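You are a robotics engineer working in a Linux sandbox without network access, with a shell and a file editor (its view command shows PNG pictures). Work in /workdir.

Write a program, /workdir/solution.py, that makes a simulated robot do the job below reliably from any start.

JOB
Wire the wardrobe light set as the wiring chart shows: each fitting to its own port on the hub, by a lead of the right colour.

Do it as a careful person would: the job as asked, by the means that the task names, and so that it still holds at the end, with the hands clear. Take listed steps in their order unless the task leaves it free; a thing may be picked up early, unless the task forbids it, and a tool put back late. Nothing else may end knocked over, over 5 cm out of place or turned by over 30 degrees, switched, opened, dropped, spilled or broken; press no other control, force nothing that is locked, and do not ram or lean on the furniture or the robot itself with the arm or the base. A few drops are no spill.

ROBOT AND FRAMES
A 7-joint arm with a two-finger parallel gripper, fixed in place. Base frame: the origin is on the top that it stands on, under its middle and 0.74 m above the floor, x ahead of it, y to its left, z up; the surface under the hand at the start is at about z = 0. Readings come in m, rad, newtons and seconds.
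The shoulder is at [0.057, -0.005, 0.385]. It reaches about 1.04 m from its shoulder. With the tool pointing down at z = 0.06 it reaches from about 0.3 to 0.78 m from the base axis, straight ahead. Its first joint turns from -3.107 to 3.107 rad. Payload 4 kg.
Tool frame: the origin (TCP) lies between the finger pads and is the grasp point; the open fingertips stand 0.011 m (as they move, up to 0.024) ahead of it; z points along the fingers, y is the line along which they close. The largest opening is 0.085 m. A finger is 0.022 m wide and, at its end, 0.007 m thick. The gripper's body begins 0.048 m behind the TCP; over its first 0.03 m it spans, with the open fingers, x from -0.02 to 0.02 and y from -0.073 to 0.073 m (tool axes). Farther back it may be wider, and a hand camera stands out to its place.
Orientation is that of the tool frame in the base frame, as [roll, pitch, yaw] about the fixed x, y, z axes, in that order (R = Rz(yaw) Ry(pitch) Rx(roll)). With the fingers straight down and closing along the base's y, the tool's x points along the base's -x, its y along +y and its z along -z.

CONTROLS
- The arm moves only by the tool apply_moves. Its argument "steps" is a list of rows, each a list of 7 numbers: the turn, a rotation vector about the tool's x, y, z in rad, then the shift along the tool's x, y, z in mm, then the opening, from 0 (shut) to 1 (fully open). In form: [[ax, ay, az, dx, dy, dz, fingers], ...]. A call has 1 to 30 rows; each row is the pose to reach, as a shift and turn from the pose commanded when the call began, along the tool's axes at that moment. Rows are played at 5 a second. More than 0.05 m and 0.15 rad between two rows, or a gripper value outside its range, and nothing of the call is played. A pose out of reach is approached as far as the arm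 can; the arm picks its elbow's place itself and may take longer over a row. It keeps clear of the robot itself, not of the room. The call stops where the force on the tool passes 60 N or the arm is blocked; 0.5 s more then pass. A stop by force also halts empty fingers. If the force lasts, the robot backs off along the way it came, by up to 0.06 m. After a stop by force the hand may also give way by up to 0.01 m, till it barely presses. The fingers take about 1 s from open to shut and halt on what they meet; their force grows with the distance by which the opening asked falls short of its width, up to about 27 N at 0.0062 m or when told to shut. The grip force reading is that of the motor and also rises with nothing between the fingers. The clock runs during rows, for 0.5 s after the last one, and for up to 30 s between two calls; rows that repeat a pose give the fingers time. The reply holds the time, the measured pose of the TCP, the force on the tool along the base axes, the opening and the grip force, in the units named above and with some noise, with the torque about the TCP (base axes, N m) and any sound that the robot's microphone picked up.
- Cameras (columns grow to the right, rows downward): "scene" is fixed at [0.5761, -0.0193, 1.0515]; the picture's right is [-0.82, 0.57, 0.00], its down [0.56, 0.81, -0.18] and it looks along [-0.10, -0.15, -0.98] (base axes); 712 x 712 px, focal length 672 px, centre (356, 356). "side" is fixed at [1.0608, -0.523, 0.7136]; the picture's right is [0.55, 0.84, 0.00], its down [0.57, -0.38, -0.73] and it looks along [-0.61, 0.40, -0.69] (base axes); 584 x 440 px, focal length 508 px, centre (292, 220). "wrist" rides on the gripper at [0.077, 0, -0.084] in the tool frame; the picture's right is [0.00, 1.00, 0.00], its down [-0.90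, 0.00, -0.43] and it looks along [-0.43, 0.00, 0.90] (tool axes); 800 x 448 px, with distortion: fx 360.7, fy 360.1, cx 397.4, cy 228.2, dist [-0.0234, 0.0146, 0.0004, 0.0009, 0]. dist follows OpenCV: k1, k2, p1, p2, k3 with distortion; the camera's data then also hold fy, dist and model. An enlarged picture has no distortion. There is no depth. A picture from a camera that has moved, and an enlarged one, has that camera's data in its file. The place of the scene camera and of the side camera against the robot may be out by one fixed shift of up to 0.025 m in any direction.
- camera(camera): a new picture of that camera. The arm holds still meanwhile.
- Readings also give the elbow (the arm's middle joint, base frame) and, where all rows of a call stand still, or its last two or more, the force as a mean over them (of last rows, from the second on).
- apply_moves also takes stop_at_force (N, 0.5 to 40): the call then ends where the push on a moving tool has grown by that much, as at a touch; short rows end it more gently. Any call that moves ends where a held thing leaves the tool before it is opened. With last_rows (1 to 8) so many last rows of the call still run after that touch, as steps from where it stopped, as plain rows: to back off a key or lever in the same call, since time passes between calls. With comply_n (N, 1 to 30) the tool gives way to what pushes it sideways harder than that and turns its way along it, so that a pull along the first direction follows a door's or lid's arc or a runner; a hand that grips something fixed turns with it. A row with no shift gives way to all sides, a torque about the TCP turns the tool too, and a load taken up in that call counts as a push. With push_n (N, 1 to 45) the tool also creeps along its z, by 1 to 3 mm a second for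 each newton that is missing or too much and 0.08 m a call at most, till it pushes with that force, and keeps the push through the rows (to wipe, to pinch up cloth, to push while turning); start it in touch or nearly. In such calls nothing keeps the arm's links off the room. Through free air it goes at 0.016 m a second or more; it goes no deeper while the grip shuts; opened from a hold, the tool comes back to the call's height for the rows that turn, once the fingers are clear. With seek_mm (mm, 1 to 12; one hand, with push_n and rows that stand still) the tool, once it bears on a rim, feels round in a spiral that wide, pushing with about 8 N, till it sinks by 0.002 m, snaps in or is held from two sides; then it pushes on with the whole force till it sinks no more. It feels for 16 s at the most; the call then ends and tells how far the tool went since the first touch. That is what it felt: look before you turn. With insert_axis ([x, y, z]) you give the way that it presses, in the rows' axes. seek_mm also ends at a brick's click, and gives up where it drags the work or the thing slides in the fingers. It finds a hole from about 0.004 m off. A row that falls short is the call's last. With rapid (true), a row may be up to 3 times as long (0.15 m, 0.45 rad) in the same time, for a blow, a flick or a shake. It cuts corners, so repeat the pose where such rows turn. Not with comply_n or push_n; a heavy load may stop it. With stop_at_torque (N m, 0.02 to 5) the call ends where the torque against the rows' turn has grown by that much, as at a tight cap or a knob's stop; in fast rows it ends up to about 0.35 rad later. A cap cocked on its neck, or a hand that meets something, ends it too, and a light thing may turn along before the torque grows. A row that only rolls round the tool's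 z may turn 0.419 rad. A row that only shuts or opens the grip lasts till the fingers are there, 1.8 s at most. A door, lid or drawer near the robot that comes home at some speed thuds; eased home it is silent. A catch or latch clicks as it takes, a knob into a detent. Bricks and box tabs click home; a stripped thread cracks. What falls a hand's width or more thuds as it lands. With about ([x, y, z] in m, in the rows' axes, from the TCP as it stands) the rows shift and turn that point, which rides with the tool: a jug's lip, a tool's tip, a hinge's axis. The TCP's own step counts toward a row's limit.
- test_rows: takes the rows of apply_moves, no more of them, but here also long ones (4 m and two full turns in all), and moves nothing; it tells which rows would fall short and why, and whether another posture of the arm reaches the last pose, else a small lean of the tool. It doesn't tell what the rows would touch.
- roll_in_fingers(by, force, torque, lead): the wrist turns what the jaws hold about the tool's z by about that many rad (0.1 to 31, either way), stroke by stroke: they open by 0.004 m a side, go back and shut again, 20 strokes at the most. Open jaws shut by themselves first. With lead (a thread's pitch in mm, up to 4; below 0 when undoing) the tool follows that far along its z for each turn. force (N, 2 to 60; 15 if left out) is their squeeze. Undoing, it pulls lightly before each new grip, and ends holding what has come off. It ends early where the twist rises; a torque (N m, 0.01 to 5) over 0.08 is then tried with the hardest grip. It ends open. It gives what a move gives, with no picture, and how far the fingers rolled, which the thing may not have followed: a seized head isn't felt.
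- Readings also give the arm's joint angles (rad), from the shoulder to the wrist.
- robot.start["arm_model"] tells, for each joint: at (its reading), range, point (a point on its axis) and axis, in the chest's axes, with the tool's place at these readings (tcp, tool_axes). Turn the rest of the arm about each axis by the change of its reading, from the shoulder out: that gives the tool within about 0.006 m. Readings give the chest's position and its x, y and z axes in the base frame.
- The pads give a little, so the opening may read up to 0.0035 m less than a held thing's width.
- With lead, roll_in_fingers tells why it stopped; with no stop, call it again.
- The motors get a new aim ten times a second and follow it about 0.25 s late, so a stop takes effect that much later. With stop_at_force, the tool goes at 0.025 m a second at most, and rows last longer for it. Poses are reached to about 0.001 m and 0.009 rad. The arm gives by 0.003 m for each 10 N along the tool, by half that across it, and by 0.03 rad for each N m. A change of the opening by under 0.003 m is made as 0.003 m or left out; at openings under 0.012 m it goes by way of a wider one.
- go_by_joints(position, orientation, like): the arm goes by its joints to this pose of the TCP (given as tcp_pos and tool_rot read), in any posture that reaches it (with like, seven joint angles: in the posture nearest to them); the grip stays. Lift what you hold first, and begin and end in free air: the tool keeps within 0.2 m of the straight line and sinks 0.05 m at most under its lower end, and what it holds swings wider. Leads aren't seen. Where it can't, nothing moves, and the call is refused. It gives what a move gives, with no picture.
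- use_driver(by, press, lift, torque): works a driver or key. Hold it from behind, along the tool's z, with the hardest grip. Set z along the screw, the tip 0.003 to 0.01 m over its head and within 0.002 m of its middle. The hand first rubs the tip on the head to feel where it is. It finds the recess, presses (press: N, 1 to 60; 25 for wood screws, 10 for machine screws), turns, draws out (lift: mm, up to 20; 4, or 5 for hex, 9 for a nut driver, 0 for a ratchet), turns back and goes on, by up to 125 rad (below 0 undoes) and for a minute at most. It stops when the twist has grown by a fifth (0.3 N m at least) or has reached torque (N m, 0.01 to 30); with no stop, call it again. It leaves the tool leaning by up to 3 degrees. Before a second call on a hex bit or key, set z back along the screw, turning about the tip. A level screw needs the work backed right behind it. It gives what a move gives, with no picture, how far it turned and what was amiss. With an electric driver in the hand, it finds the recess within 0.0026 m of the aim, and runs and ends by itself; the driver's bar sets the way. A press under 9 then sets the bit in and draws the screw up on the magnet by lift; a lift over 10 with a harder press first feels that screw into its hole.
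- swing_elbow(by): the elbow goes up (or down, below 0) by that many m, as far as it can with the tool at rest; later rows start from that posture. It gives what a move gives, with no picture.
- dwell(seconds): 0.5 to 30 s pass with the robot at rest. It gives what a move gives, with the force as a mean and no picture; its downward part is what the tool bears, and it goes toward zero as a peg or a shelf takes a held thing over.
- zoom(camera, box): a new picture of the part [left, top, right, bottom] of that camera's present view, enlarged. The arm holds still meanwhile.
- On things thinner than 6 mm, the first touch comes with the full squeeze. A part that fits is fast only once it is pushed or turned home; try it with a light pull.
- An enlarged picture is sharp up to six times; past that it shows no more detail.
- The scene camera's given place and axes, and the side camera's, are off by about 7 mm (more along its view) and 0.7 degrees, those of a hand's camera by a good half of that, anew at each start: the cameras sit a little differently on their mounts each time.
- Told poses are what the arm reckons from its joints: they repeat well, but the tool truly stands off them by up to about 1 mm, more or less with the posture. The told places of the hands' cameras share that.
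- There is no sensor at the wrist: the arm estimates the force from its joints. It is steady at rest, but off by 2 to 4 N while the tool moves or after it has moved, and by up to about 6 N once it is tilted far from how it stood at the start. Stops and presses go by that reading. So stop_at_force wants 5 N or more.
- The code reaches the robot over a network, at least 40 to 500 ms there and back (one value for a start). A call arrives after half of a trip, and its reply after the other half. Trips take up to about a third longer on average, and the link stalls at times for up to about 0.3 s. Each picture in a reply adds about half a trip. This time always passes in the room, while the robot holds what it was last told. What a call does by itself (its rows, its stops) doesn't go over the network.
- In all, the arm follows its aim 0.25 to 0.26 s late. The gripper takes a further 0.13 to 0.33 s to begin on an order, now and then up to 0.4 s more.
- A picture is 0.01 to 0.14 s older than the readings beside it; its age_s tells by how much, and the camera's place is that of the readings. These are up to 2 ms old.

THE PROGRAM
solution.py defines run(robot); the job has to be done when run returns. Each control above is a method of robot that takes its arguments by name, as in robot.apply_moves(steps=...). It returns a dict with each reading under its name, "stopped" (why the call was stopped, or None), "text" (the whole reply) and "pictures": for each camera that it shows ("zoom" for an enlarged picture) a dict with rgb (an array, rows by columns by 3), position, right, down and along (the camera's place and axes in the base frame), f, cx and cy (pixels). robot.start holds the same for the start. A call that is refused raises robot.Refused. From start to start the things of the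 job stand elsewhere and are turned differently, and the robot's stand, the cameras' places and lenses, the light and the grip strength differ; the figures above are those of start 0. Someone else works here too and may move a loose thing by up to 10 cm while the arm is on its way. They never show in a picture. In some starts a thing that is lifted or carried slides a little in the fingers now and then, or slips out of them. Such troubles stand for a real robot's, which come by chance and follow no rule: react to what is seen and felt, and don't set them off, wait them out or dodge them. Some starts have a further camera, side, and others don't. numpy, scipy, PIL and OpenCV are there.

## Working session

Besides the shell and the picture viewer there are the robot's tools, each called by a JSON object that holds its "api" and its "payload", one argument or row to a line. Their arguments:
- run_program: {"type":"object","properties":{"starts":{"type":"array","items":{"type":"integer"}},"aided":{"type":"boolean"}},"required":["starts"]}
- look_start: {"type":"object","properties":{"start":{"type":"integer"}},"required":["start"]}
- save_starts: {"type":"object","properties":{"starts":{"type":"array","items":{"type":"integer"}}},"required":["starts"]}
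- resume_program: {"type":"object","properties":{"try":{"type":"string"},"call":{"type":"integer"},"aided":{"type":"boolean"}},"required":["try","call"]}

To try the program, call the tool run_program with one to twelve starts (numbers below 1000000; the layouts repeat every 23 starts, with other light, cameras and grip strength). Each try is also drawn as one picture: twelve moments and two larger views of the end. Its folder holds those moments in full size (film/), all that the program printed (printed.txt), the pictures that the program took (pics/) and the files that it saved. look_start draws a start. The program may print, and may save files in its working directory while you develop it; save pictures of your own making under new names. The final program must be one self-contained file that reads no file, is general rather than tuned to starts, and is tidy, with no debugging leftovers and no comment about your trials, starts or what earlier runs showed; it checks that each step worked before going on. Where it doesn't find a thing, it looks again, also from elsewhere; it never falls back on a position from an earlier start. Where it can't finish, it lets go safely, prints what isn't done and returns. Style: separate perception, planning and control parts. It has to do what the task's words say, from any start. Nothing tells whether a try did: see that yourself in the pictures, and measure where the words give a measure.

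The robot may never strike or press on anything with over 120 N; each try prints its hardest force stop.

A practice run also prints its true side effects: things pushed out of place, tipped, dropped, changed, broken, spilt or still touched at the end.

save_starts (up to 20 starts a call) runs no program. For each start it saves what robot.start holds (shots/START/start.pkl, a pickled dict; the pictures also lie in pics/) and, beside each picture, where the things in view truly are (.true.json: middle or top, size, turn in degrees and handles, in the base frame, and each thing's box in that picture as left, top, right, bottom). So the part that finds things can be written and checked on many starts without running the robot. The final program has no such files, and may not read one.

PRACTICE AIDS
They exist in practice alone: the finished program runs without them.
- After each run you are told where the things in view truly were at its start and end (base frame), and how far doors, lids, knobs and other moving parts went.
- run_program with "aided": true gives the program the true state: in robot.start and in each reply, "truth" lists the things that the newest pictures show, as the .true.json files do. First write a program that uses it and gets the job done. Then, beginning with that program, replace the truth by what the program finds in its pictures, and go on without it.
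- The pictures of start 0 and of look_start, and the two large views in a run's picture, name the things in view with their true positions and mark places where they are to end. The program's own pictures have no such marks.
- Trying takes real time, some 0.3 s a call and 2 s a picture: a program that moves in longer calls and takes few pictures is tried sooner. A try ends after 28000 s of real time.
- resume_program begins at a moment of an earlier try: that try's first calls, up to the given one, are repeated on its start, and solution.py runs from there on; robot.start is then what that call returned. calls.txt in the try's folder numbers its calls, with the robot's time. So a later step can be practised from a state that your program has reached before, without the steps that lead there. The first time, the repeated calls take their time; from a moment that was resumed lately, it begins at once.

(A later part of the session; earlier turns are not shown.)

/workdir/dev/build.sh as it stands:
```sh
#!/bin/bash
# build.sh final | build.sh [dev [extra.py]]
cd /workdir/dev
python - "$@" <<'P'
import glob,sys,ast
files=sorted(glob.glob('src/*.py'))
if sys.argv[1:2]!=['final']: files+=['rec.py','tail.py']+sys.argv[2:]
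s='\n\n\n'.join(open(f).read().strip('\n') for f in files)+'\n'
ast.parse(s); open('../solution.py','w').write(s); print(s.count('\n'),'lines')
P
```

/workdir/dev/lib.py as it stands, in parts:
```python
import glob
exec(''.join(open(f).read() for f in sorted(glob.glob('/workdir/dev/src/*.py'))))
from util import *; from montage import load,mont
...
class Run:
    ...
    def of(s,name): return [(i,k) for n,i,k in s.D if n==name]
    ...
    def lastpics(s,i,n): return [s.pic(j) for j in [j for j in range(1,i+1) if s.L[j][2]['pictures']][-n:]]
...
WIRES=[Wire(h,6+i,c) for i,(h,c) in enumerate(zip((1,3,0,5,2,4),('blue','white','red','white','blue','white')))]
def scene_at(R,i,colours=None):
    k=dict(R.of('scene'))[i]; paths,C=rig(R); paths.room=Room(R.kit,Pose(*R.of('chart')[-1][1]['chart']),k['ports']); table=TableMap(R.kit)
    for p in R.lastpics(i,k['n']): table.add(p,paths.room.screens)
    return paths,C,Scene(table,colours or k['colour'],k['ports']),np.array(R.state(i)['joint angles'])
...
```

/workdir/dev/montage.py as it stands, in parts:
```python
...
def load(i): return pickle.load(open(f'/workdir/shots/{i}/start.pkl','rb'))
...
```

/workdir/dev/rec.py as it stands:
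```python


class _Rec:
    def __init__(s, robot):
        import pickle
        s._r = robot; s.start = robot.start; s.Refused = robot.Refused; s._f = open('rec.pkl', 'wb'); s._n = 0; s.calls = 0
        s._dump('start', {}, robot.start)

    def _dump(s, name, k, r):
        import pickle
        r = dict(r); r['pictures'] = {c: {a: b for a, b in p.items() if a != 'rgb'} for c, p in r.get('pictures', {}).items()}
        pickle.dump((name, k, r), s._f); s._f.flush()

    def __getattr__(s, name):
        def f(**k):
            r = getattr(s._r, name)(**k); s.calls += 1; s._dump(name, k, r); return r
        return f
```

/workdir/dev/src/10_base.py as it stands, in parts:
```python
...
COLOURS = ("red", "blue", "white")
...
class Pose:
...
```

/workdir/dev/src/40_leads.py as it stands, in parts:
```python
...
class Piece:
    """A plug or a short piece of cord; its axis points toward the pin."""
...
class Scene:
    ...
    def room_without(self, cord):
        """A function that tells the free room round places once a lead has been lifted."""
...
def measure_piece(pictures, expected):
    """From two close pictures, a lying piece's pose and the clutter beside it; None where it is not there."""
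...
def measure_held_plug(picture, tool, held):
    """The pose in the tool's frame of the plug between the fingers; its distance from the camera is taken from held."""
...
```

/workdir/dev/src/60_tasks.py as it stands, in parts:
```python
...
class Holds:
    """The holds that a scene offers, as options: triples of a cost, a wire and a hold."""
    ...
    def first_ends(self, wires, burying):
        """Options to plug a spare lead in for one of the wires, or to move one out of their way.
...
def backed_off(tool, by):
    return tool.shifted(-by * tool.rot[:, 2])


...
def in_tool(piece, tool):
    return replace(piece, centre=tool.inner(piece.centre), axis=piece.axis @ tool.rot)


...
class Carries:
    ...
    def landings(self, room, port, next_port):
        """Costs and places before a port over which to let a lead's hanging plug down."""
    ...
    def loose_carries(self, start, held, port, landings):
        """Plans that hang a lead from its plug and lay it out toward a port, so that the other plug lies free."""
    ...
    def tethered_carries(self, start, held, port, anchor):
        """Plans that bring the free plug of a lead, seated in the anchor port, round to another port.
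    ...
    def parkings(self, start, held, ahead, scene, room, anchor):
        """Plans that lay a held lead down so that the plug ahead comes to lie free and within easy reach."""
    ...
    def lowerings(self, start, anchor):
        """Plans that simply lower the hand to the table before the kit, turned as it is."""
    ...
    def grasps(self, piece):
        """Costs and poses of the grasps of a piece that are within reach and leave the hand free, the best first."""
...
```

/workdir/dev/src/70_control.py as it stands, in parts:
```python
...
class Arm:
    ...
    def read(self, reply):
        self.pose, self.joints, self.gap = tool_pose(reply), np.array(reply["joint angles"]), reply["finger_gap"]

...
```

```bash
cd /workdir/dev; cat src/70_control.py src/80_skills.py
```

```text
# ----------------------------------------------------------------------------
# Control: the arm and the hand's camera
# ----------------------------------------------------------------------------

class Arm:
    """Sends motions to the robot and keeps its last readings."""

    def __init__(self, robot):
        self.robot, self.heard = robot, set()
        self.paths = Paths(Chain(robot.start))
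        self.read(robot.start)
        self.aim, self.opening = self.pose, min(self.gap, WIDEST_GAP)

    def read(self, reply):
        self.pose, self.joints, self.gap = tool_pose(reply), np.array(reply["joint angles"]), reply["finger_gap"]

    def call(self, control, **arguments):
        try:
            reply = getattr(self.robot, control)(**arguments)
        except self.robot.Refused as refusal:
            raise Setback(f"{control} was refused: {refusal}") from None
        self.heard.update(re.findall(r"\w+", " ".join(re.findall(r"heard: (.*)", reply["text"]))))
        if "tcp_pos" in reply:
            self.read(reply)
        return reply

    def follow(self, poses, pressing=False, **stops):
        """Aim at the poses in turn; returns why the arm stopped early, if it did."""
        for part in np.array_split(np.array(poses), -(-len(poses) // 22)):
            rows = [[*turn_vector(self.aim.rot.T @ pose.rot), *self.aim.inner(pose.pos) / MM, self.opening / WIDEST_GAP]
                    for pose in part]
            stopped = self.call("apply_moves", steps=np.round(rows, 5).tolist(), **stops)["stopped"]
            self.aim = part[-1] if pressing and not stopped else self.pose
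            if stopped:
                if "blocked" in stopped and not pressing:
                    self.paths.shun(self.joints, split_at(list(part), self.pose)[1][0])
                return stopped
        return None

    def move(self, poses):
        """Go through poses in free air and come to rest at the last."""
        if poses:
            stopped = self.follow(poses + poses[-1:])
            if stopped or norm(self.pose.pos - poses[-1].pos) > 0.008 or self.pose.angle_to(poses[-1]) > 0.05:
                raise Setback(f"the hand did not arrive ({stopped or 'out of reach'})")

    def settle(self, pose):
        """Go straight to a near pose, as exactly as the arm can."""
        for _ in range(4):
            if norm(self.pose.pos - pose.pos) < 0.35 * MM and self.pose.angle_to(pose) < 0.01:
                break
            self.move(line(self.pose, pose, 0.02))

    def set_gap(self, gap):
        if gap != self.opening:
            self.opening = gap
            self.follow([self.aim], pressing=True)

    def rise(self, height):
        self.move(self.paths.sweep(self.pose, self.paths.raised(self.pose, height)))

    def can_go_straight(self, pose):
        return self.paths.best(self.joints, [Plan(line(self.pose, pose))]) is not None

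    def choose(self, plans):
        """The best of the plans, which begin where the hand is."""
        plan = self.paths.best(self.joints, plans)
        if plan is None:
            raise Setback("the arm has no way on from here")
        return plan

    def carry_out(self, plans):
        plan = self.choose(plans)
        self.move(plan.path)
        return plan

    def approach(self, plans):
        """Bring the empty hand along the best of the plans, planning anew if it is held up.

        Returns the plan, or None where none is possible.
        """
        for _ in range(3):
            with suppress(Setback):
                return self.approach_once(plans)
        return self.approach_once(plans)

    def approach_once(self, plans):
        direct = self.paths.direct_approach(self.pose, self.joints, plans)
        if direct is None or direct.cost > min(plan.cost + len(plan.onward) / 40 for plan in plans) + 3:
            for plan, posture in self.paths.changeovers(self.joints, plans):
                if (direct is None or plan.cost < direct.cost) and self.change_posture(plan.path[0], posture):
                    return self.carry_out([plan])
            direct = direct and self.paths.direct_approach(self.pose, self.joints, plans)
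        if direct:
            self.move(direct.path)
        return direct

    def change_posture(self, pose, posture):
        """From high up, go by the joints to a pose; False where the robot finds no way there."""
        try:
            self.rise(self.paths.HIGH - 0.01)
        except Setback:
            if self.pose.pos[2] < 0.2:
                raise
        try:
            self.call("go_by_joints", position=pose.pos.tolist(), like=posture.tolist(),
                      orientation=Rotation.from_matrix(pose.rot).as_euler("xyz").tolist())
        except Setback:
            return False
        self.aim = self.pose
        return True


class Eye:
    """The hand's camera."""

    HALF = 0.6

    def __init__(self, arm, start):
        self.arm, self.error, self.table_colour = arm, np.zeros(6), TABLE_COLOUR
        self.lens = Picture(start["pictures"]["wrist"])
        self.mount = Pose(arm.pose.inner(self.lens.told.pos), arm.pose.rot.T @ self.lens.told.rot)
        self.size = np.array(self.lens.rgb.shape[1::-1])

    def corrected(self, data):
        return Picture(data, self.arm.gap).remount(self.error).balance(self.table_colour)

    def whole(self):
        return self.corrected(self.arm.call("camera", camera="wrist")["pictures"]["wrist"])

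    def part(self, middle, share):
        """An enlarged picture of a share of the view's width, round a pixel."""
        half = share * self.size / 2
        middle = np.clip(middle, half, self.size - half)
        reply = self.arm.call("zoom", camera="wrist", box=[int(round(x)) for x in (*middle - half, *middle + half)])
        return self.corrected(reply["pictures"]["zoom"])

    def halves(self):
        return [self.part([side, 0], self.HALF) for side in (0, self.size[0])]

    def placed_lens(self):
        self.lens.told = Pose(self.arm.pose.outer(self.mount.pos), self.arm.pose.rot @ self.mount.rot)
        self.lens.gap = self.arm.gap
        return self.lens.remount(self.error)

    def looks_down_on(self, place):
        lens = self.placed_lens()
        return unit(lens.camera.pos - place)[2] > 0.7 and lens.shows(place, 20)

    def close_up(self, place, radius):
        lens = self.placed_lens()
        return self.part(lens.project(place), np.clip(2 * radius / lens.pixel_size(place) / self.size[1], 0.17, 1))

# ----------------------------------------------------------------------------
# Control: looking round
# ----------------------------------------------------------------------------

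class Scout:
    """Carries the hand's camera about to find the kit, to read the chart and to survey the table."""

    SHARP = 0.4

    def __init__(self, arm, eye):
        self.arm, self.eye = arm, eye
        self.kit = self.chart = self.views = None

    def know(self, kit, chart):
        self.kit, self.chart = kit, chart
        self.arm.paths.room = Room(kit, chart)
        self.views = Viewpoints(self.arm.paths, kit, self.eye.mount, self.eye.lens)

    def go_to_view(self, places, normal, merit, unlike=(), least=0.0):
        plans = self.views.plans(places, normal, merit, unlike)
        return self.arm.approach([plan for plan in plans if plan.choice > least]) is not None

    def overview(self):
        return Picture(self.arm.call("camera", camera="scene")["pictures"]["scene"])

    def overviews(self):
        """Pictures in which the kit may show: first the fixed camera's, then the hand's from high up."""
        with suppress(Setback):
            self.arm.rise(Paths.HIGH)
        self.arm.set_gap(PLUG_GAP)
        yield self.overview()
        for angle in (0.0, -0.8, 0.8, -1.5, 1.4):
            place = at_height(self.arm.paths.chain.shoulder + 0.42 * heading(angle), Paths.HIGH)
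            if self.arm.approach([Plan([Pose(place, hand_rot(heading(angle + spin)))]) for spin in (-1, 1)]):
                yield self.overview()
                yield self.eye.whole()

    def find_kit(self):
        for picture in self.overviews():
            kit, score = locate_kit(picture)
            if score > 0.5 and self.measure_kit(kit):
                return
        raise Setback("the kit was not found")

    def measure_kit(self, kit):
        """Look at the ports from several sides to learn exactly where the kit is and how the camera sits."""
        self.know(kit, None)
        sightings, poses = [], []
        while len(sightings) < 5 and len(poses) < 3 + 2 * len(sightings):
            if not self.go_to_view(kit.outer(PORTS), -kit.rot[:, 1], sharp_up_to(0.6 if sightings else 0.25), poses):
                return False
            poses.append(self.arm.pose)
            picture = self.eye.whole()
            guess = kit if sightings else locate_kit(picture, kit)[0]
            ports, pixels = port_sightings(picture, guess, 12 * MM)
            if len(ports) >= 6:
                found, error, misfit = calibrate(sightings + [(picture, ports, pixels)], guess)
                if misfit < 0.4:
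                    kit, self.eye.error = found, error
                    sightings.append((picture, ports, pixels))
                    self.eye.table_colour = shown_table_colour([picture for picture, _, _ in sightings], kit)
        self.know(kit, None)
        return len(sightings) == 5

    def read_wiring(self):
        """Find the chart and read its wires, from one side after another until they are certain."""
        def merit(sharp):
            return np.minimum(sharp, 0.6).mean(1) * (sharp > 0.15).mean(1) ** 6

        drawing = grid(np.linspace(-0.2, 0.2, 9), [0.11, 0.18, 0.25])
        poses = []
        for _ in range(8):
            chart = self.chart or chart_frame(self.kit)
            self.go_to_view(chart.outer(drawing), chart.rot[:, 2], merit, poses)
            poses.append(self.arm.pose)
            for take_picture in (self.eye.whole, self.overview):
                picture = take_picture()
                chart, score = locate_chart(picture, self.kit)
                wires = read_chart(picture, chart)
                if wires or score > 0.6:
                    self.know(self.kit, self.chart if self.chart and picture.gap is None else chart)
                if wires:
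                    return wires
        raise Setback("the chart could not be read")

    def table_places(self, margin=0.0):
        """Places where nothing stands, on the part of the table where leads usually lie or within a margin of it."""
        spans = (np.arange(low - margin, high + margin, 0.04) for low, high in WORK_AREA.T[:2])
        places = self.kit.outer(grid(*spans))
        return places[self.arm.paths.room.distance(places + 0.02 * UP) > 0.01]

    def survey(self, table, places, unlike=()):
        """Add views to the map until it shows the places sharply, as far as they can be seen; returns the poses."""
        def gain(sharp):
            shown = table.sample(places, table.quality) * Eye.HALF
            return np.maximum(np.minimum(sharp, self.SHARP) - shown, 0).mean(1) / self.SHARP

        poses = []
        while len(poses) < 6 and self.go_to_view(places, UP, gain, list(unlike) + poses, 0.02 * bool(table.cameras)):
            poses.append(self.arm.pose)
            for picture in self.eye.halves():
                table.add(picture, self.arm.paths.room.screens)
        if not table.cameras:
            raise Setback("the table could not be seen")
        return poses

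    def doubtful_ports(self, plugged):
        """Look down on the plugged ports; returns those whose plugs were not seen to be home."""
        doubtful, poses, mouths = set(plugged), [], self.kit.outer(PORTS)
        seats = mouths - SEATED * self.kit.rot[:, 1]
        while doubtful and len(poses) < 4 and self.go_to_view(seats[list(doubtful)], UP, sharp_up_to(1), poses):
            poses.append(self.arm.pose)
            for port in [port for port in doubtful if self.eye.looks_down_on(seats[port])]:
                picture = self.eye.close_up(seats[port], 0.03)
                plug = measure_plugged(picture, self.kit, mouths[port], plugged[port], ["body"])
                if plug and seat_gap(plug, mouths[port]) < HOME:
                    doubtful.remove(port)
        return doubtful


# ----------------------------------------------------------------------------
# Control: handling leads
# ----------------------------------------------------------------------------

class Fitter:
    """Takes leads up, puts their plugs into ports and presses them home."""

    # How far a lifted piece sinks between the soft pads.
    SAG = 0.6 * MM

    def __init__(self, arm, eye, carries):
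        self.arm, self.eye, self.carries = arm, eye, carries
        self.kit, self.inward = carries.kit, carries.inward
        self.held, self.plugged, self.home = None, {}, set()

    def measure(self, hold, second_view):
        """From the first close view of a hold: the hold as that view and the second show it."""
        pictures = [self.eye.close_up(hold.piece.centre, 0.045)]
        self.arm.move(self.arm.paths.sweep(self.arm.pose, second_view))
        pictures.append(self.eye.close_up(hold.piece.centre, 0.045))
        found = measure_piece(pictures, hold.piece)
        if found is None:
            raise Setback("the lead is not where it was seen")
        piece, beside = found
        if piece.is_plug and any(norm(piece.at(PIN_TIP) - self.carries.mouth(port)) < 0.018 for port in self.plugged):
            raise Setback("that plug is in its port already")
        return replace(hold, piece=piece, clutter=beside)

    def take(self, piece, taking):
        """Follow a plan to just over a piece, go down and shut the fingers on it."""
        arm, hover, grasp = self.arm, taking.path[-1], taking.choice
        arm.opening = PLUG_GAP if piece.is_plug else CORD_GAP
        arm.move(taking.path)
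        arm.settle(hover)
        arm.follow(line(hover, grasp, 0.005), stop_at_force=10)
        if (grasp.pos - arm.pose.pos) @ grasp.rot[:, 2] > (2.2 if piece.is_plug else 3) * MM:
            raise Setback("the fingers met something on the way down")
        arm.set_gap(0.0)
        if not 2 * piece.radius - 2.5 * MM < arm.gap < 2 * piece.radius + MM:
            raise Setback(f"the fingers shut to {arm.gap / MM:.1f} mm")
        held = in_tool(piece, arm.pose)
        self.held = replace(held, centre=held.centre * [1, 0, 1] + [0, 0, self.SAG], axis=unit(held.axis * [1, 0, 1]))
        if norm(self.kit.outer(PORTS) - piece.at(PIN_TIP)).min() < 0.012:
            arm.move(line(arm.pose, arm.pose.shifted(-0.014 * self.inward), 0.004))

    def carry(self, plans, tethered):
        """Follow the best of the plans, feeling for a snag as long as the lead does not hang free."""
        arm, start, plan = self.arm, self.arm.pose, self.arm.choose(plans)
        heights = np.array([pose.pos[2] for pose in plan.path])
        wary = len(heights) - 1 if tethered else np.argmax(heights > heights.max() - 0.01) + 1
        if arm.follow(plan.path[:wary], stop_at_force=12):
            way_back = split_at(plan.path[:wary], arm.pose)[0][::-1]
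            arm.move(arm.paths.route(arm.pose, *way_back, backed_off(start, 0.012)))
            self.release()
            raise Setback("the lead did not come along")
        arm.move(plan.path[wary:])
        return plan

    def release(self):
        """Open the fingers a little and draw them off along their length."""
        self.arm.set_gap(PLUG_GAP)
        self.held = None
        self.arm.follow(line(self.arm.pose, backed_off(self.arm.pose, 0.03), 0.015))

    def line_up(self, port, roll):
        """Before a port: measure the held plug and the hole, and bring them into line; returns the hole's place."""
        for _ in range(4):
            picture = self.eye.close_up(self.arm.pose.outer(self.held.at(0.006)), 0.034)
            held = measure_held_plug(picture, self.arm.pose, self.held)
            if held is None:
                raise Setback("the plug has shifted in the fingers")
            self.held, mouth = held, self.carries.mouth(port)
            hole = find_port(picture, self.kit, port, 3.5 * MM)
            if hole is not None:
                ray = unit(hole - picture.camera.pos)
                mouth = hole + ((mouth - hole) @ ray) * ray
            seat = self.carries.seat(mouth, held, roll)
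            before = seat.shifted(-Carries.STAND_OFF * self.inward)
            if not self.arm.can_go_straight(seat.shifted(-CATCH * self.inward)):
                raise Setback("the plug sits too badly in the fingers")
            if norm(before.pos - self.arm.pose.pos) < 4 * MM:
                return mouth
            self.arm.settle(before)
        raise Setback("the plug could not be lined up")

    def loaded(self, pose, mouth, force):
        """The aim at which the tool, held up at a pose, pushes into a port with a force."""
        push = force * self.inward
        shift, swing = self.arm.paths.chain.give(self.arm.joints, push, np.cross(mouth - pose.pos, push))
        return Pose(pose.pos + shift, turn(swing) @ pose.rot)

    def wiggle(self, pose, mouth, radius, forces):
        """Push toward a pose while circling twice, so that the pin slips off the hole's rim."""
        shares = np.linspace(0, 1, 17)[1:]
        circle = heading(4 * np.pi * shares)[:, [0, 2, 1]] @ self.kit.rot.T
        offsets = radius * np.minimum(1, 4 * np.minimum(shares, 1 - shares))[:, None] * circle
        aims = [self.loaded(pose.shifted(offset), mouth, force)
                for offset, force in zip(offsets, np.linspace(*forces, len(shares)))]
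        return self.arm.follow(line(self.arm.aim, aims[0], 0.003) + aims[1:], pressing=True)

    def plug_in_port(self, mouth, colour, parts):
        return measure_plugged(self.eye.close_up(mouth - SEATED * self.inward, 0.03), self.kit, mouth, colour, parts)

    def straightened(self, plug, mouth):
        """The tool's pose, turned about a port's mouth so that the plug that it holds there points straight in."""
        swing = turn(np.cross(plug.axis, self.inward))
        pose = Pose(mouth + swing @ (self.arm.pose.pos - mouth), swing @ self.arm.pose.rot)
        return pose if self.arm.can_go_straight(pose) else replace(pose, rot=self.arm.pose.rot)

    def press(self, start, mouth, forces, travel):
        """Push straight in, ever harder, till the plug snaps home or the fingers have gone too far."""
        arm, trim, gone = self.arm, np.zeros(3), 0.0
        for force in forces:
            aim = self.loaded(start.shifted(gone * self.inward + trim), mouth, force)
            if "snap" in arm.heard or gone > travel or arm.follow(line(arm.aim, aim, 0.002), pressing=True):
                break
            gone = (arm.pose.pos - start.pos) @ self.inward
            trim += 0.8 * (start.pos + gone * self.inward - arm.pose.pos)
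        arm.follow(line(arm.aim, arm.pose, 0.008))

    def learn_from_touch(self, mouth):
        """With the pin against the face beside a hole: correct how far from the camera the held plug sits."""
        tip = self.held.at(PIN_TIP)
        ray = unit(tip - self.eye.mount.pos)
        short = (mouth - self.arm.pose.outer(tip)) @ self.inward + 0.8 * MM
        farther = np.clip(short / (self.arm.pose.rot @ ray @ self.inward), -MM, 3 * MM)
        self.held = replace(self.held, centre=self.held.centre + farther * ray)

    def insert(self, port, roll):
        """Put the held plug into a port, press it home and let go."""
        arm, colour = self.arm, self.held.colour
        arm.heard.discard("snap")
        for radius in MM * np.array([1.3, 1.8, 2.2, 2.8]):
            mouth = self.line_up(port, roll)
            caught = self.carries.seat(mouth, self.held, roll).shifted(-CATCH * self.inward)
            arm.settle(caught.shifted(-7.5 * MM * self.inward))
            if not self.wiggle(caught, mouth, radius, (1, 8)):
                plug, short = self.plug_in_port(mouth, colour, []), (caught.pos - arm.pose.pos) @ self.inward
                entered = (seat_gap(plug, mouth) - CATCH if plug else short) < 2.4 * MM and short < 4.5 * MM
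                if entered or "snap" in arm.heard:
                    self.plugged[port] = colour
                    start = self.straightened(plug, mouth) if plug else arm.pose
                    self.press(start, mouth, (12, 16, 20, 24, 28), 7 * MM)
                    self.release()
                    return self.secure(port, mouth, roll)
                self.learn_from_touch(mouth)
            arm.move(line(arm.aim, caught.shifted((CATCH - Carries.STAND_OFF) * self.inward), 0.005))
        raise Setback("the pin did not go into the port")

    def press_by_tail(self, plug, mouth, roll):
        """Take a plug that is not home by the tail and push on its shoulder, where the fingers cannot slide."""
        arm, plans = self.arm, []
        arm.heard.discard("snap")
        for lean in Carries.PLUG_PITCHES:
            rot = hand_rot(plug.axis, lean, roll)
            against = Pose(plug.at(-BODY_HALF - FINGER_HALF / np.cos(lean)) - (FINGERTIP - 7 * MM) * rot[:, 2], rot)
            behind = against.shifted(-2 * MM * plug.axis)
            plans.append(Plan(line(arm.pose, backed_off(behind, 0.02)), [behind, against], 3 * abs(lean)))
        plan = arm.carry_out(plans)
        arm.settle(plan.path[-1])
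        if arm.follow(line(plan.path[-1], plan.onward[0], 0.005), stop_at_force=10):
            raise Setback("the fingers met something beside the plug")
        arm.set_gap(0.0)
        if not self.wiggle(self.straightened(plug, mouth).shifted(2 * MM * self.inward), mouth, 0.8 * MM, (2, 12)):
            self.press(arm.pose, mouth, (16, 20, 24, 28, 32, 36), CATCH + 6 * MM)
        self.release()

    def secure(self, port, mouth, roll):
        """With the hand over a port: press its plug unless it is flush and has snapped or been pressed hard."""
        for presses_left, allowed_gap in ((3, -np.inf), (2, HOME), (1, NEARLY_HOME), (0, NEARLY_HOME)):
            if "snap" in self.arm.heard:
                self.home.add(port)
            picture = self.eye.close_up(mouth - SEATED * self.inward, 0.03)
            plug = measure_plugged(picture, self.kit, mouth, self.plugged[port], ["body"])
            if plug is None:
                if find_port(picture, self.kit, port, 3.5 * MM) is not None:
                    self.home.discard(port)
                    del self.plugged[port]
            elif seat_gap(plug, mouth) < (NEARLY_HOME if port in self.home else allowed_gap):
                self.home.add(port)
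            else:
                self.home.discard(port)
            if plug is None or port in self.home or not presses_left:
                break
            self.press_by_tail(plug, mouth, roll)
        self.arm.heard.discard("snap")
        if port not in self.home:
            raise Setback(f"the plug is not home in {PORT_NAMES[port]}")
```

```bash
cd /workdir/dev; cat src/90_job.py; cat tail.py; cat brief.sh
```

```text
# ----------------------------------------------------------------------------
# The job
# ----------------------------------------------------------------------------

class Job:
    """Wires one plug after another, looking at the table afresh before each."""

    def __init__(self, arm, eye, scout, wires):
        self.arm, self.scout, self.kit, self.wires = arm, scout, scout.kit, wires
        self.carries = Carries(arm.paths, self.kit, wires)
        self.fitter = Fitter(arm, eye, self.carries)
        self.tries, self.failures, self.fruitless_views = Counter(), [], []
        self.doubtful, self.inspected = set(), False
        self.scene = self.earlier = self.hold = self.anchor = self.expected = None

    def open_ports(self, wire):
        return [port for port in (wire.hub, wire.fitting) if port not in self.fitter.plugged]

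    def is_done(self, wire):
        return {wire.hub, wire.fitting} <= self.fitter.home

    def due_steps(self):
        """The steps that are due, the most urgent first, each with the number of tries that it may take."""
        if "pop" in self.arm.heard:
            yield 6, (self.inspect,)
        for port in sorted(self.fitter.plugged.keys() - (self.fitter.home - self.doubtful)):
            yield 5, (self.revisit, port)
        for wire in self.wires:
            if len(self.open_ports(wire)) == 1:
                yield 14, (self.finish, wire)
        # The cords of the fittings behind the hub arch over its ports, so those come last.
        for behind_hub in (False, True):
            wires = tuple(wire for wire in self.wires if len(self.open_ports(wire)) == 2
                          and behind_hub == (abs(PORTS[wire.fitting, 0]) < HUB_BOX[1, 0]))
            if wires:
                yield 14, (self.begin, wires)
        if not self.inspected:
            yield 8, (self.inspect,)

    def work(self):
        while step := next((step for limit, step in self.due_steps() if self.tries[step] < limit), None):
            self.tries[step] += 1
            self.hold = None
            self.arm.paths.room = Room(self.kit, self.scout.chart, self.fitter.plugged)
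            try:
                step[0](*step[1:])
            except Setback as setback:
                print(f"Setback: {setback}.")
                self.recover()

    def begin(self, wires):
        """Plug a lead into the hub for one of the wires, or else move a lead that hinders this."""
        self.anchor, burying = None, max(12 - 1.5 * self.tries[self.begin, wires], 1)
        areas = [self.scout.table_places(), self.scout.table_places(0.13)]
        options = self.search(areas, COLOURS, partial(Holds.first_ends, wires=wires, burying=burying))
        self.earlier = self.scene
        self.advance(options)

    def finish(self, wire):
        """Plug in the free end of a wire's lead, or else lay that end where its plug can be taken."""
        self.anchor = wire.hub if wire.hub in self.fitter.plugged else wire.fitting
        mouth, places = self.carries.mouth(self.anchor), self.scout.table_places(0.13)
        areas = [places[norm(places - mouth) < LEAD_LENGTH + 0.04]]
        if self.expected is not None:
            areas.insert(0, places[norm(places[:, None] - np.linspace(mouth, self.expected, 9)).min(1) < 0.09])
        free_end = partial(Holds.free_end, wire=wire, anchor=self.anchor, earlier=self.earlier, expected=self.expected)
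        self.advance(self.search(areas, [wire.colour], free_end))

    def search(self, areas, colours, options_in):
        """Survey one area after another until a plug to take shows for certain; returns the options then.

        Views that all proved fruitless are not taken again in the next search.
        """
        table, unlike, poses = TableMap(self.kit), self.fruitless_views, []
        self.fruitless_views = []
        for places in areas:
            poses += self.scout.survey(table, places, unlike)
            self.scene = Scene(table, colours, self.fitter.plugged)
            options = options_in(Holds(self.scene, self.wires))
            if any(hold.piece.is_plug and cost < Holds.DOUBTFUL for cost, _, hold in options):
                break
        else:
            self.fruitless_views = unlike + poses
        return options

    def failures_near(self, hold):
        return sum(norm(place - hold.piece.centre) < 0.015 for place in self.failures)

    def reluctance(self, option):
        """The cost of an option: clear plugs near the hub come first, cords and holds that have failed last."""
        cost, _, hold = option
        by_cord = 0 if hold.piece.is_plug else 3 + 0.2 * self.carries.awkwardness(hold.piece.centre)
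        distance = norm(hold.piece.centre - self.kit.pos)
        return cost + 40 * hold.clutter + distance + 2 * self.failures_near(hold) + by_cord

    def carries_for(self, wire, hold):
        """The function that plans where a lead goes once it is held so."""
        room, (port, *later) = self.scene.room_without(hold.cord), self.open_ports(wire)
        if not hold.piece.is_plug:
            return partial(self.carries.parkings, ahead=hold.ahead, scene=self.scene, room=room, anchor=self.anchor)
        if later:
            return partial(self.carries.loose_carries, port=port, landings=self.carries.landings(room, port, later[0]))
        return partial(self.carries.tethered_carries, port=port, anchor=self.anchor)

    def advance(self, options):
        """Take the best hold within reach; plug a plug in, lay a cord down elsewhere."""
        self.inspected = False
        wire, carries = self.fetch_best(options)
        self.expected = None
        carry = self.fitter.carry(carries(self.arm.pose, self.fitter.held), self.anchor is not None)
        if self.fitter.held.is_plug:
            roll, self.expected = carry.choice
            self.fitter.insert(self.open_ports(wire)[0], roll)
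        else:
            self.expected = carry.choice
            self.fitter.release()

    def fetch_best(self, options):
        """Take the first hold that can be carried, by an easy grasp if possible; returns its wire and its carries."""
        for grasp_count in (4, 12):
            beyond_reach = []
            for _, wire, hold in sorted(options, key=self.reluctance):
                if hold.piece.is_plug or all(norm(hold.piece.centre - place) > 0.02 for place in beyond_reach):
                    carries = self.carries_for(wire, hold)
                    if self.fetch(hold, carries, grasp_count):
                        return wire, carries
                    beyond_reach.append(hold.piece.centre)
        raise Setback("no lead that is needed can be reached")

    def fetch(self, hold, carries, grasp_count):
        """Look closely at a hold and take it; False where the arm could not carry it from there."""
        seen = hold
        for _ in range(3):
            viewing = self.arm.approach(self.carries.viewings(seen.piece, carries, grasp_count))
            if viewing is None:
                break
            self.hold = hold
            seen = self.fitter.measure(seen, viewing.choice)
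            if seen.clutter > hold.clutter + 0.035 and not self.failures_near(hold):
                raise Setback("something lies where the fingers would go")
            taking = self.arm.paths.best(self.arm.joints, self.carries.takings(self.arm.pose, seen.piece, carries))
            if taking:
                self.fitter.take(seen.piece, taking)
                return True
        return False

    def inspect(self):
        self.doubtful, self.inspected = self.scout.doubtful_ports(self.fitter.plugged), True
        if "pop" in self.arm.heard:
            self.arm.heard.remove("pop")
            self.fitter.home -= self.doubtful

    def revisit(self, port):
        """Look closely at a plug that may not be home, and press it if need be."""
        self.doubtful.discard(port)
        self.arm.paths.room = Room(self.kit, self.scout.chart, self.fitter.plugged.keys() - {port})
        plan = self.arm.approach(self.carries.revisits(port))
        if plan is None:
            raise Setback(f"{PORT_NAMES[port]} cannot be reached")
        self.fitter.secure(port, self.carries.mouth(port), plan.choice)

    def recover(self):
        """Lay down what is still held, open the fingers and lift the hand clear."""
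        if self.hold:
            self.failures.append(self.hold.piece.centre)
        for step in (self.lay_down, self.fitter.release, partial(self.arm.rise, 0.22)):
            try:
                step()
            except Setback as setback:
                print(f"Setback while letting go: {setback}.")

    def lay_down(self):
        arm, held = self.arm, self.fitter.held
        if held and arm.gap > MM:
            room = self.scene.room_without(self.hold.cord)
            parkings = self.carries.parkings(arm.pose, held, self.hold.ahead, self.scene, room, self.anchor)
            lowerings = [replace(plan, cost=plan.cost + 30) for plan in self.carries.lowerings(arm.pose, self.anchor)]
            self.expected = arm.carry_out(parkings + lowerings).choice


def run(robot):
    arm = Arm(robot)
    eye = Eye(arm, robot.start)
    scout = Scout(arm, eye)
    try:
        scout.find_kit()
        job = Job(arm, eye, scout, scout.read_wiring())
    except Setback as setback:
        print(f"Not done: nothing is wired, as {setback}.")
        return
    try:
        job.work()
    finally:
        job.recover()
        for wire in job.wires:
            print(f"{'Wired' if job.is_done(wire) else 'Not done'}: {wire}.")


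# ---- dev only ----
def _instrument(robot):
    import sys, time, pickle, traceback
    log = open('log.txt', 'w', buffering=1); t0 = time.time(); G = globals(); np.set_printoptions(precision=4, suppress=True, linewidth=200)
    dump = open('dump.pkl', 'wb')
    def say(*a): print(f'[{robot.calls} {time.time()-t0:.0f}s]', *a, file=log)
    def keep(name, **k): pickle.dump((name, robot.calls, k), dump); dump.flush()
    def P(p): return None if p is None else (p.colour, p.centre, p.axis, p.is_plug)
    def wrap(owner, name, after):
        f = owner[name] if isinstance(owner, dict) else getattr(owner, name)
        def g(*a, **k):
            try: r = f(*a, **k)
            except Setback as e: say(name, 'SETBACK', e); raise
            try: after(r, *a, **k)
            except Exception: say(traceback.format_exc())
            return r
        owner.__setitem__(name, g) if isinstance(owner, dict) else setattr(owner, name, g)
    def scene(r, s, table, colour, ports):
        ports = dict(ports)
        im = np.uint8(np.clip(table.layers @ np.array([[255, 40, 40], [60, 90, 255], [255, 255, 255], [20, 70, 30]]) + 35 * (table.quality > 0)[..., None], 0, 255) * (0.5 + 0.5 * s.top[..., None]))
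        for i, c in enumerate(s.loose + list(s.seated.values())):
            cv2.polylines(im, [np.int32(table.cells(c.points)) + (2 if i % 2 else -2)], False, (255, 255, 0) if c.far_plug else (255, 0, 255), 1)
            a, b = np.int32(table.cells(c.plug.at(np.array([0, .04])))); cv2.arrowedLine(im, tuple(map(int, a)), tuple(map(int, b)), (0, 255, 255), 2)
        cv2.imwrite(f'map_{robot.calls:04d}.jpg', im[::-1, :, ::-1])
        keep('scene', colour=colour, ports=ports, n=len(table.cameras))
        say('scene', len(table.cameras) // 2, *['%s%d,%d:%d%s%s' % (c.plug.colour[0], *np.int32(1000 * table.kit.inner(c.plug.centre)[:2]), len(c.points) * 4, '' if c.far_plug else '?', 'x%.1f' % s.crossings(c) if s.crossings(c) > .3 else '') for c in s.loose])
    wrap(Scene, '__init__', scene)
    wrap(Arm, 'read', lambda r, s, reply: setattr(s, 'force', np.array(reply['wrist_force'])))
    wrap(G, 'calibrate', lambda r, s, k: (say('calib', len(s), len(s[-1][1]), r[0].pos, r[1] * 1000, '%.2f' % r[2]), keep('calib', kit=(r[0].pos, r[0].rot), error=r[1])))
    wrap(G, 'locate_kit', lambda r, *a: say('kit', r[0].pos, '%.2f' % r[1]))
    wrap(G, 'shown_table_colour', lambda r, *a: say('colour', r))
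    wrap(Arm, 'approach_once', lambda r, *a: None)
    wrap(G, 'locate_chart', lambda r, p, k: (say('chart', k.inner(r[0].pos), '%.2f' % r[1]), keep('chart', chart=(r[0].pos, r[0].rot))))
    wrap(G, 'read_chart', lambda r, *a: say('read', r and ' '.join(f'{w.hub}{w.colour[0]}' for w in r)))
    wrap(G, 'measure_piece', lambda r, p, e: (keep('piece', expected=P(e), got=r and P(r[0])), say('piece', e.colour, e.is_plug, r and ('%s moved %s axis %s clutter %.2f' % (r[0].centre, np.round((r[0].centre - e.centre) * 1000, 1), r[0].axis, r[1])))))
    wrap(G, 'measure_held_plug', lambda r, p, t, h: (keep('held', tool=(t.pos, t.rot), held=P(h), got=P(r)), say('held', np.round(h.centre * 1000, 1), '%.3f' % pitch_of(h), '->', r and '%s %.3f' % (np.round(r.centre * 1000, 1), pitch_of(r)))))
    wrap(G, 'measure_plugged', lambda r, p, k, m, c, parts: (keep('gap', mouth=m, colour=c, parts=parts), say('gap', parts, r and '%.1f %s' % (seat_gap(r, m) * 1000, np.round(r.axis @ k.rot, 3)[::2]))))
    wrap(Fitter, 'line_up', lambda r, s, port, roll: say('line_up', PORT_NAMES[port], 'roll %.2f' % roll, 'hole', np.round((s.kit.inner(r) - PORTS[port]) * 1000, 1)))
    wrap(Fitter, 'take', lambda r, s, *a: say('took', 'pitch %.2f' % pitch_of(s.held), 'gap', s.arm.gap, np.round(s.held.centre * 1000, 1), 'z', s.arm.pose.pos[2], s.arm.force, 'cost %.1f' % a[1].cost))
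    wrap(Fitter, 'learn_from_touch', lambda r, s, *a: say('touch', np.round(s.held.centre * 1000, 1)))
    wrap(Fitter, 'press_by_tail', lambda r, s, *a: say('TAIL'))
    wrap(Arm, 'call', lambda r, s, *a, **k: [say('HEARD', h) for h in re.findall('heard: (.*)', r['text']) if h.strip() != 'snap'] + [say('STOP', r['stopped'][:90], s.force) for _ in [0] if r.get('stopped')])
    wrap(Fitter, 'wiggle', lambda r, s, pose, *a: say('wiggle', r, np.round((s.arm.pose.pos - pose.pos) @ s.kit.rot * 1000, 1), 'F', np.round(s.arm.force @ s.kit.rot, 1)))
    press = Fitter.press
    def pressed(s, *a, **k):
        p0 = s.arm.pose; f = Arm.follow; out = []
        def follow(arm, *b, **c):
            r = f(arm, *b, **c); out.append('%s F%s s%d%s' % (np.round((arm.pose.pos - p0.pos) @ s.kit.rot * 1000, 1).tolist(), np.int32(np.round(arm.force @ s.kit.rot)).tolist(), 'snap' in arm.heard, ' ' + r if r else '')); return r
        Arm.follow = follow
        try: return press(s, *a, **k)
        finally: Arm.follow = f; say('press', s.arm.gap, ' | '.join(out))
    Fitter.press = pressed
    wrap(Arm, 'change_posture', lambda r, s, p, q: say('posture', r, np.round(q, 2)))
    for name in ('begin', 'finish', 'inspect', 'revisit'): wrap(Job, name, lambda r, s, *a, name=name: say('DID', name, sorted(s.fitter.home), s.doubtful or ''))
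    wrap(Job, 'fetch', lambda r, s, h, c, n: r or say('unreachable', h.piece.colour, h.piece.is_plug, np.int32(1000 * s.kit.inner(h.piece.centre)), c.keywords.get('port')))
    recover = Job.recover
    def limited(s):
        recover(s); s.n = getattr(s, 'n', 0) + 1
        if s.n >= 10: s.due_steps = lambda: []
    Job.recover = limited
    return say


_run = run


def run(robot):
    import traceback
    robot = _Rec(robot); say = _instrument(robot)
    try: _run(robot)
    except Exception: say(traceback.format_exc()); print(traceback.format_exc()[-900:])
    say('END')
#!/bin/bash
# anomalies of runs
for d in /workdir/runs/$1*; do echo "== $(basename $d) $(tail -1 $d/log.txt)"; grep -B${2:-1} -E "SETBACK|TAIL|HEARD|STOP|touch|revisit|Trace|Error" $d/log.txt | grep -vE "^--|(begin|finish|fetch) SETBACK the" | cut -c1-${3:-170}; done
```

```bash
cd /workdir/dev; cat > t_cmp.py <<'E'
import sys,glob,pickle,time
src=sys.argv[1]
code=open('lib.py').read().replace("/workdir/dev/src/","/workdir/dev/%s/"%src)
exec(code)
out={}
def flat(plans): return [(p.cost,np.array([np.r_[q.pos,q.rot.ravel()] for q in p.path+p.onward])) for p in plans]
def PP(p): return None if p is None else np.r_[p.centre,p.axis]
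for name in ('020_start1050','020_start1027'):
    R=Run(name)
    for i,k in R.of('piece')[:14]:
        r=measure_piece(R.lastpics(i,2),Piece(*k['expected']))
        out[name,'piece',i]=None if r is None else np.r_[PP(r[0]),r[1]]
    for i,k in R.of('held')[:6]:
        out[name,'held',i]=PP(measure_held_plug(R.lastpics(i,1)[0],Pose(*k['tool']),Piece(*k['held'])))
    for i,k in R.of('scene')[:6]:
        paths,C,scene,joints=scene_at(R,i,COLOURS)
        H=Holds(scene,WIRES); wires=[w for w in WIRES if w.hub not in k['ports']]
        opts=H.first_ends(wires,10)
        out[name,'first',i]=np.array([np.r_[c,w.hub,h.piece.centre,h.ahead,h.clutter] for c,w,h in opts])
        plugs=[o for o in opts if o[2].piece.is_plug][:2]; cords=[o for o in opts if not o[2].piece.is_plug][::25][:2]
        for n,(c,w,h) in enumerate(plugs+cords):
            g=C.grasps(h.piece)
            if not g: continue
            g=g[0][1]; held=in_tool(h.piece,g); room=scene.room_without(h.cord)
            for a in (None,w.hub):
                out[name,'park',i,n,a]=flat(C.parkings(g,held,h.ahead,scene,room,a))
                out[name,'low',i,n,a]=flat(C.lowerings(backed_off(g,.1),a))
            if h.piece.is_plug:
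                out[name,'teth',i,n]=flat(C.tethered_carries(g,held,w.fitting,w.hub))
                out[name,'loose',i,n]=flat(C.loose_carries(g,held,w.hub,C.landings(room,w.hub,w.fitting)))
pickle.dump(out,open(f'/tmp/cmp_{src}.pkl','wb'))
E
(python t_cmp.py src & python t_cmp.py src_v4; wait)
python - <<'E'
import pickle,numpy as np
a,b=(pickle.load(open(f'/tmp/cmp_{s}.pkl','rb')) for s in ('src','src_v4'))
print(len(a),len(b),a.keys()==b.keys())
def d(x,y):
    if x is None or y is None: return 0 if x is y else 9
    if isinstance(x,(list,tuple)): return 9 if len(x)!=len(y) else max([d(p,q) for p,q in zip(x,y)],default=0)
    x,y=np.array(x),np.array(y)
    return 9 if x.shape!=y.shape else (np.abs(x-y).max() if x.size else 0)
import collections; m=collections.defaultdict(list)
for k in a: m[k[1]].append(d(a[k],b[k]))
for k,v in m.items(): print(k,len(v),max(v),sum(x>1e-6 for x in v))
E
python -m pyflakes --version; diff <(grep -A12 "def learn_from_touch" src_v4/80_skills.py) <(grep -A12 "def learn_from_touch" src/80_skills.py)
```

```text
279 279 True
piece 27 0.0 0
held 12 0.0 0
first 12 0.0 0
park 92 2.220446049250313e-16 0
low 92 0.0 0
teth 22 9 22
loose 22 0.0 0
6c6,7
<         self.held = replace(self.held, centre=self.held.centre + np.clip(short / (self.arm.pose.rot @ ray @ self.inward), -MM, 3 * MM) * ray)
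---
>         farther = np.clip(short / (self.arm.pose.rot @ ray @ self.inward), -MM, 3 * MM)
>         self.held = replace(self.held, centre=self.held.centre + farther * ray)
13d13
<             mouth = self.line_up(port, roll)<stdin>:8: RuntimeWarning: invalid value encountered in subtract
python3.13: No module named pyflakes
```

```bash
cd /workdir/dev; grep -A22 "def tethered_carries" src_v4/60_tasks.py; python - <<'E'
import pickle,numpy as np
a,b=(pickle.load(open(f'/tmp/cmp_{s}.pkl','rb')) for s in ('src','src_v4'))
for k in [k for k in a if k[1]=='teth'][:30]:
    sa=sorted((round(c,9),len(p),round(p.sum(),8)) for c,p in a[k]); sb=sorted((round(c,9),len(p),round(p.sum(),8)) for c,p in b[k]); print(sa==sb,end=' ')
E
```

```text
    def tethered_carries(self, start, held, port, anchor):
        """Plans that bring the free plug of a lead, seated in the anchor port, round to another port."""
        forward, side = level(start.rot @ held.axis), np.sign(PORTS[port, 0] - PORTS[anchor, 0])
        offset = at_height(start.outer(held.centre) - self.mouth(anchor), 0)
        slack = at_height(self.mouth(anchor) + min(norm(offset), 0.25) * unit(offset), self.OVER_KIT)
        lifted = self.paths.within_reach(holding_at(held, slack, forward))
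        facing = self.paths.within_reach(holding_at(held, self.kit.outer([PORTS[port, 0], -0.08, self.OVER_KIT]), self.inward))
        rise = self.paths.route(start, self.paths.within_reach(start.shifted(0.06 * UP - 0.01 * unit(offset))), lifted)
        bent = wrapped(bearing(forward) - bearing(-self.inward))
        plans = []
        for roll, way in itertools.product(self.rolls(port, held), (side, -side)):
            over_port, down, onward = self.descent(port, held, roll)
            path = rise + self.paths.sweep(lifted, facing, way * np.pi - bent) + self.paths.sweep(facing, over_port) + down
            plans.append(Plan(path, onward, 3 * abs(roll) + 20 * abs(PORTS[port, 0] - PORTS[anchor, 0]) * (way != side), (roll, None)))
        return plans

    def leashed(self, start, path, held, anchor, length):
        """The path, drawn in where it would pull on a lead that is held this far from its plug in the anchor port."""
        tail = self.mouth(anchor) + (TAIL_END - SEATED) * self.inward
        offsets = [pose.outer(held.centre) - tail for pose in [start, *path]]
        radius = max(length + TAIL_END - 0.02, norm(offsets[0]) - 3 * MM)
        return [pose.shifted(-max(norm(offset) - radius, 0) * unit(offset)) for pose, offset in zip(path, offsets[1:])]

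False False False False False False False False False False False False False False False False False False False False False False 
```

```bash
cd /workdir/dev; python - <<'E'
import pickle,numpy as np
a,b=(pickle.load(open(f'/tmp/cmp_{s}.pkl','rb')) for s in ('src','src_v4'))
for k in [k for k in a if k[1]=='teth']:
    print('%.4f'%max([min([np.abs(p-q).max()+abs(c-d) for d,q in b[k] if p.shape==q.shape],default=9) for c,p in a[k]],default=0),end=' ')
E
echo; ./build.sh dev; python - <<'E'
# undefined-name check
import ast,builtins,symtable
s=open('/workdir/solution.py').read(); t=symtable.symtable(s,'s','exec'); top={x.get_name() for x in t.get_symbols() if x.is_assigned() or x.is_imported() or x.is_namespace()}|set(dir(builtins))
def go(t):
    for x in t.get_symbols():
        if x.is_global() and x.is_referenced() and x.get_name() not in top: print('undefined',x.get_name(),'in',t.get_name())
    for c in t.get_children(): go(c)
go(t)
E
```

```text
0.0002 0.0002 0.0002 0.0002 0.0002 0.0002 0.0002 0.0002 0.0002 0.0002 0.0001 0.0001 0.0001 0.0001 0.0001 0.0001 0.0001 0.0001 0.0001 0.0001 0.0001 0.0001 
2408 lines
undefined self in top
undefined bare in top
undefined labels in top
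undefined stats in top
undefined areas in top
undefined points in top
undefined mask in top
```

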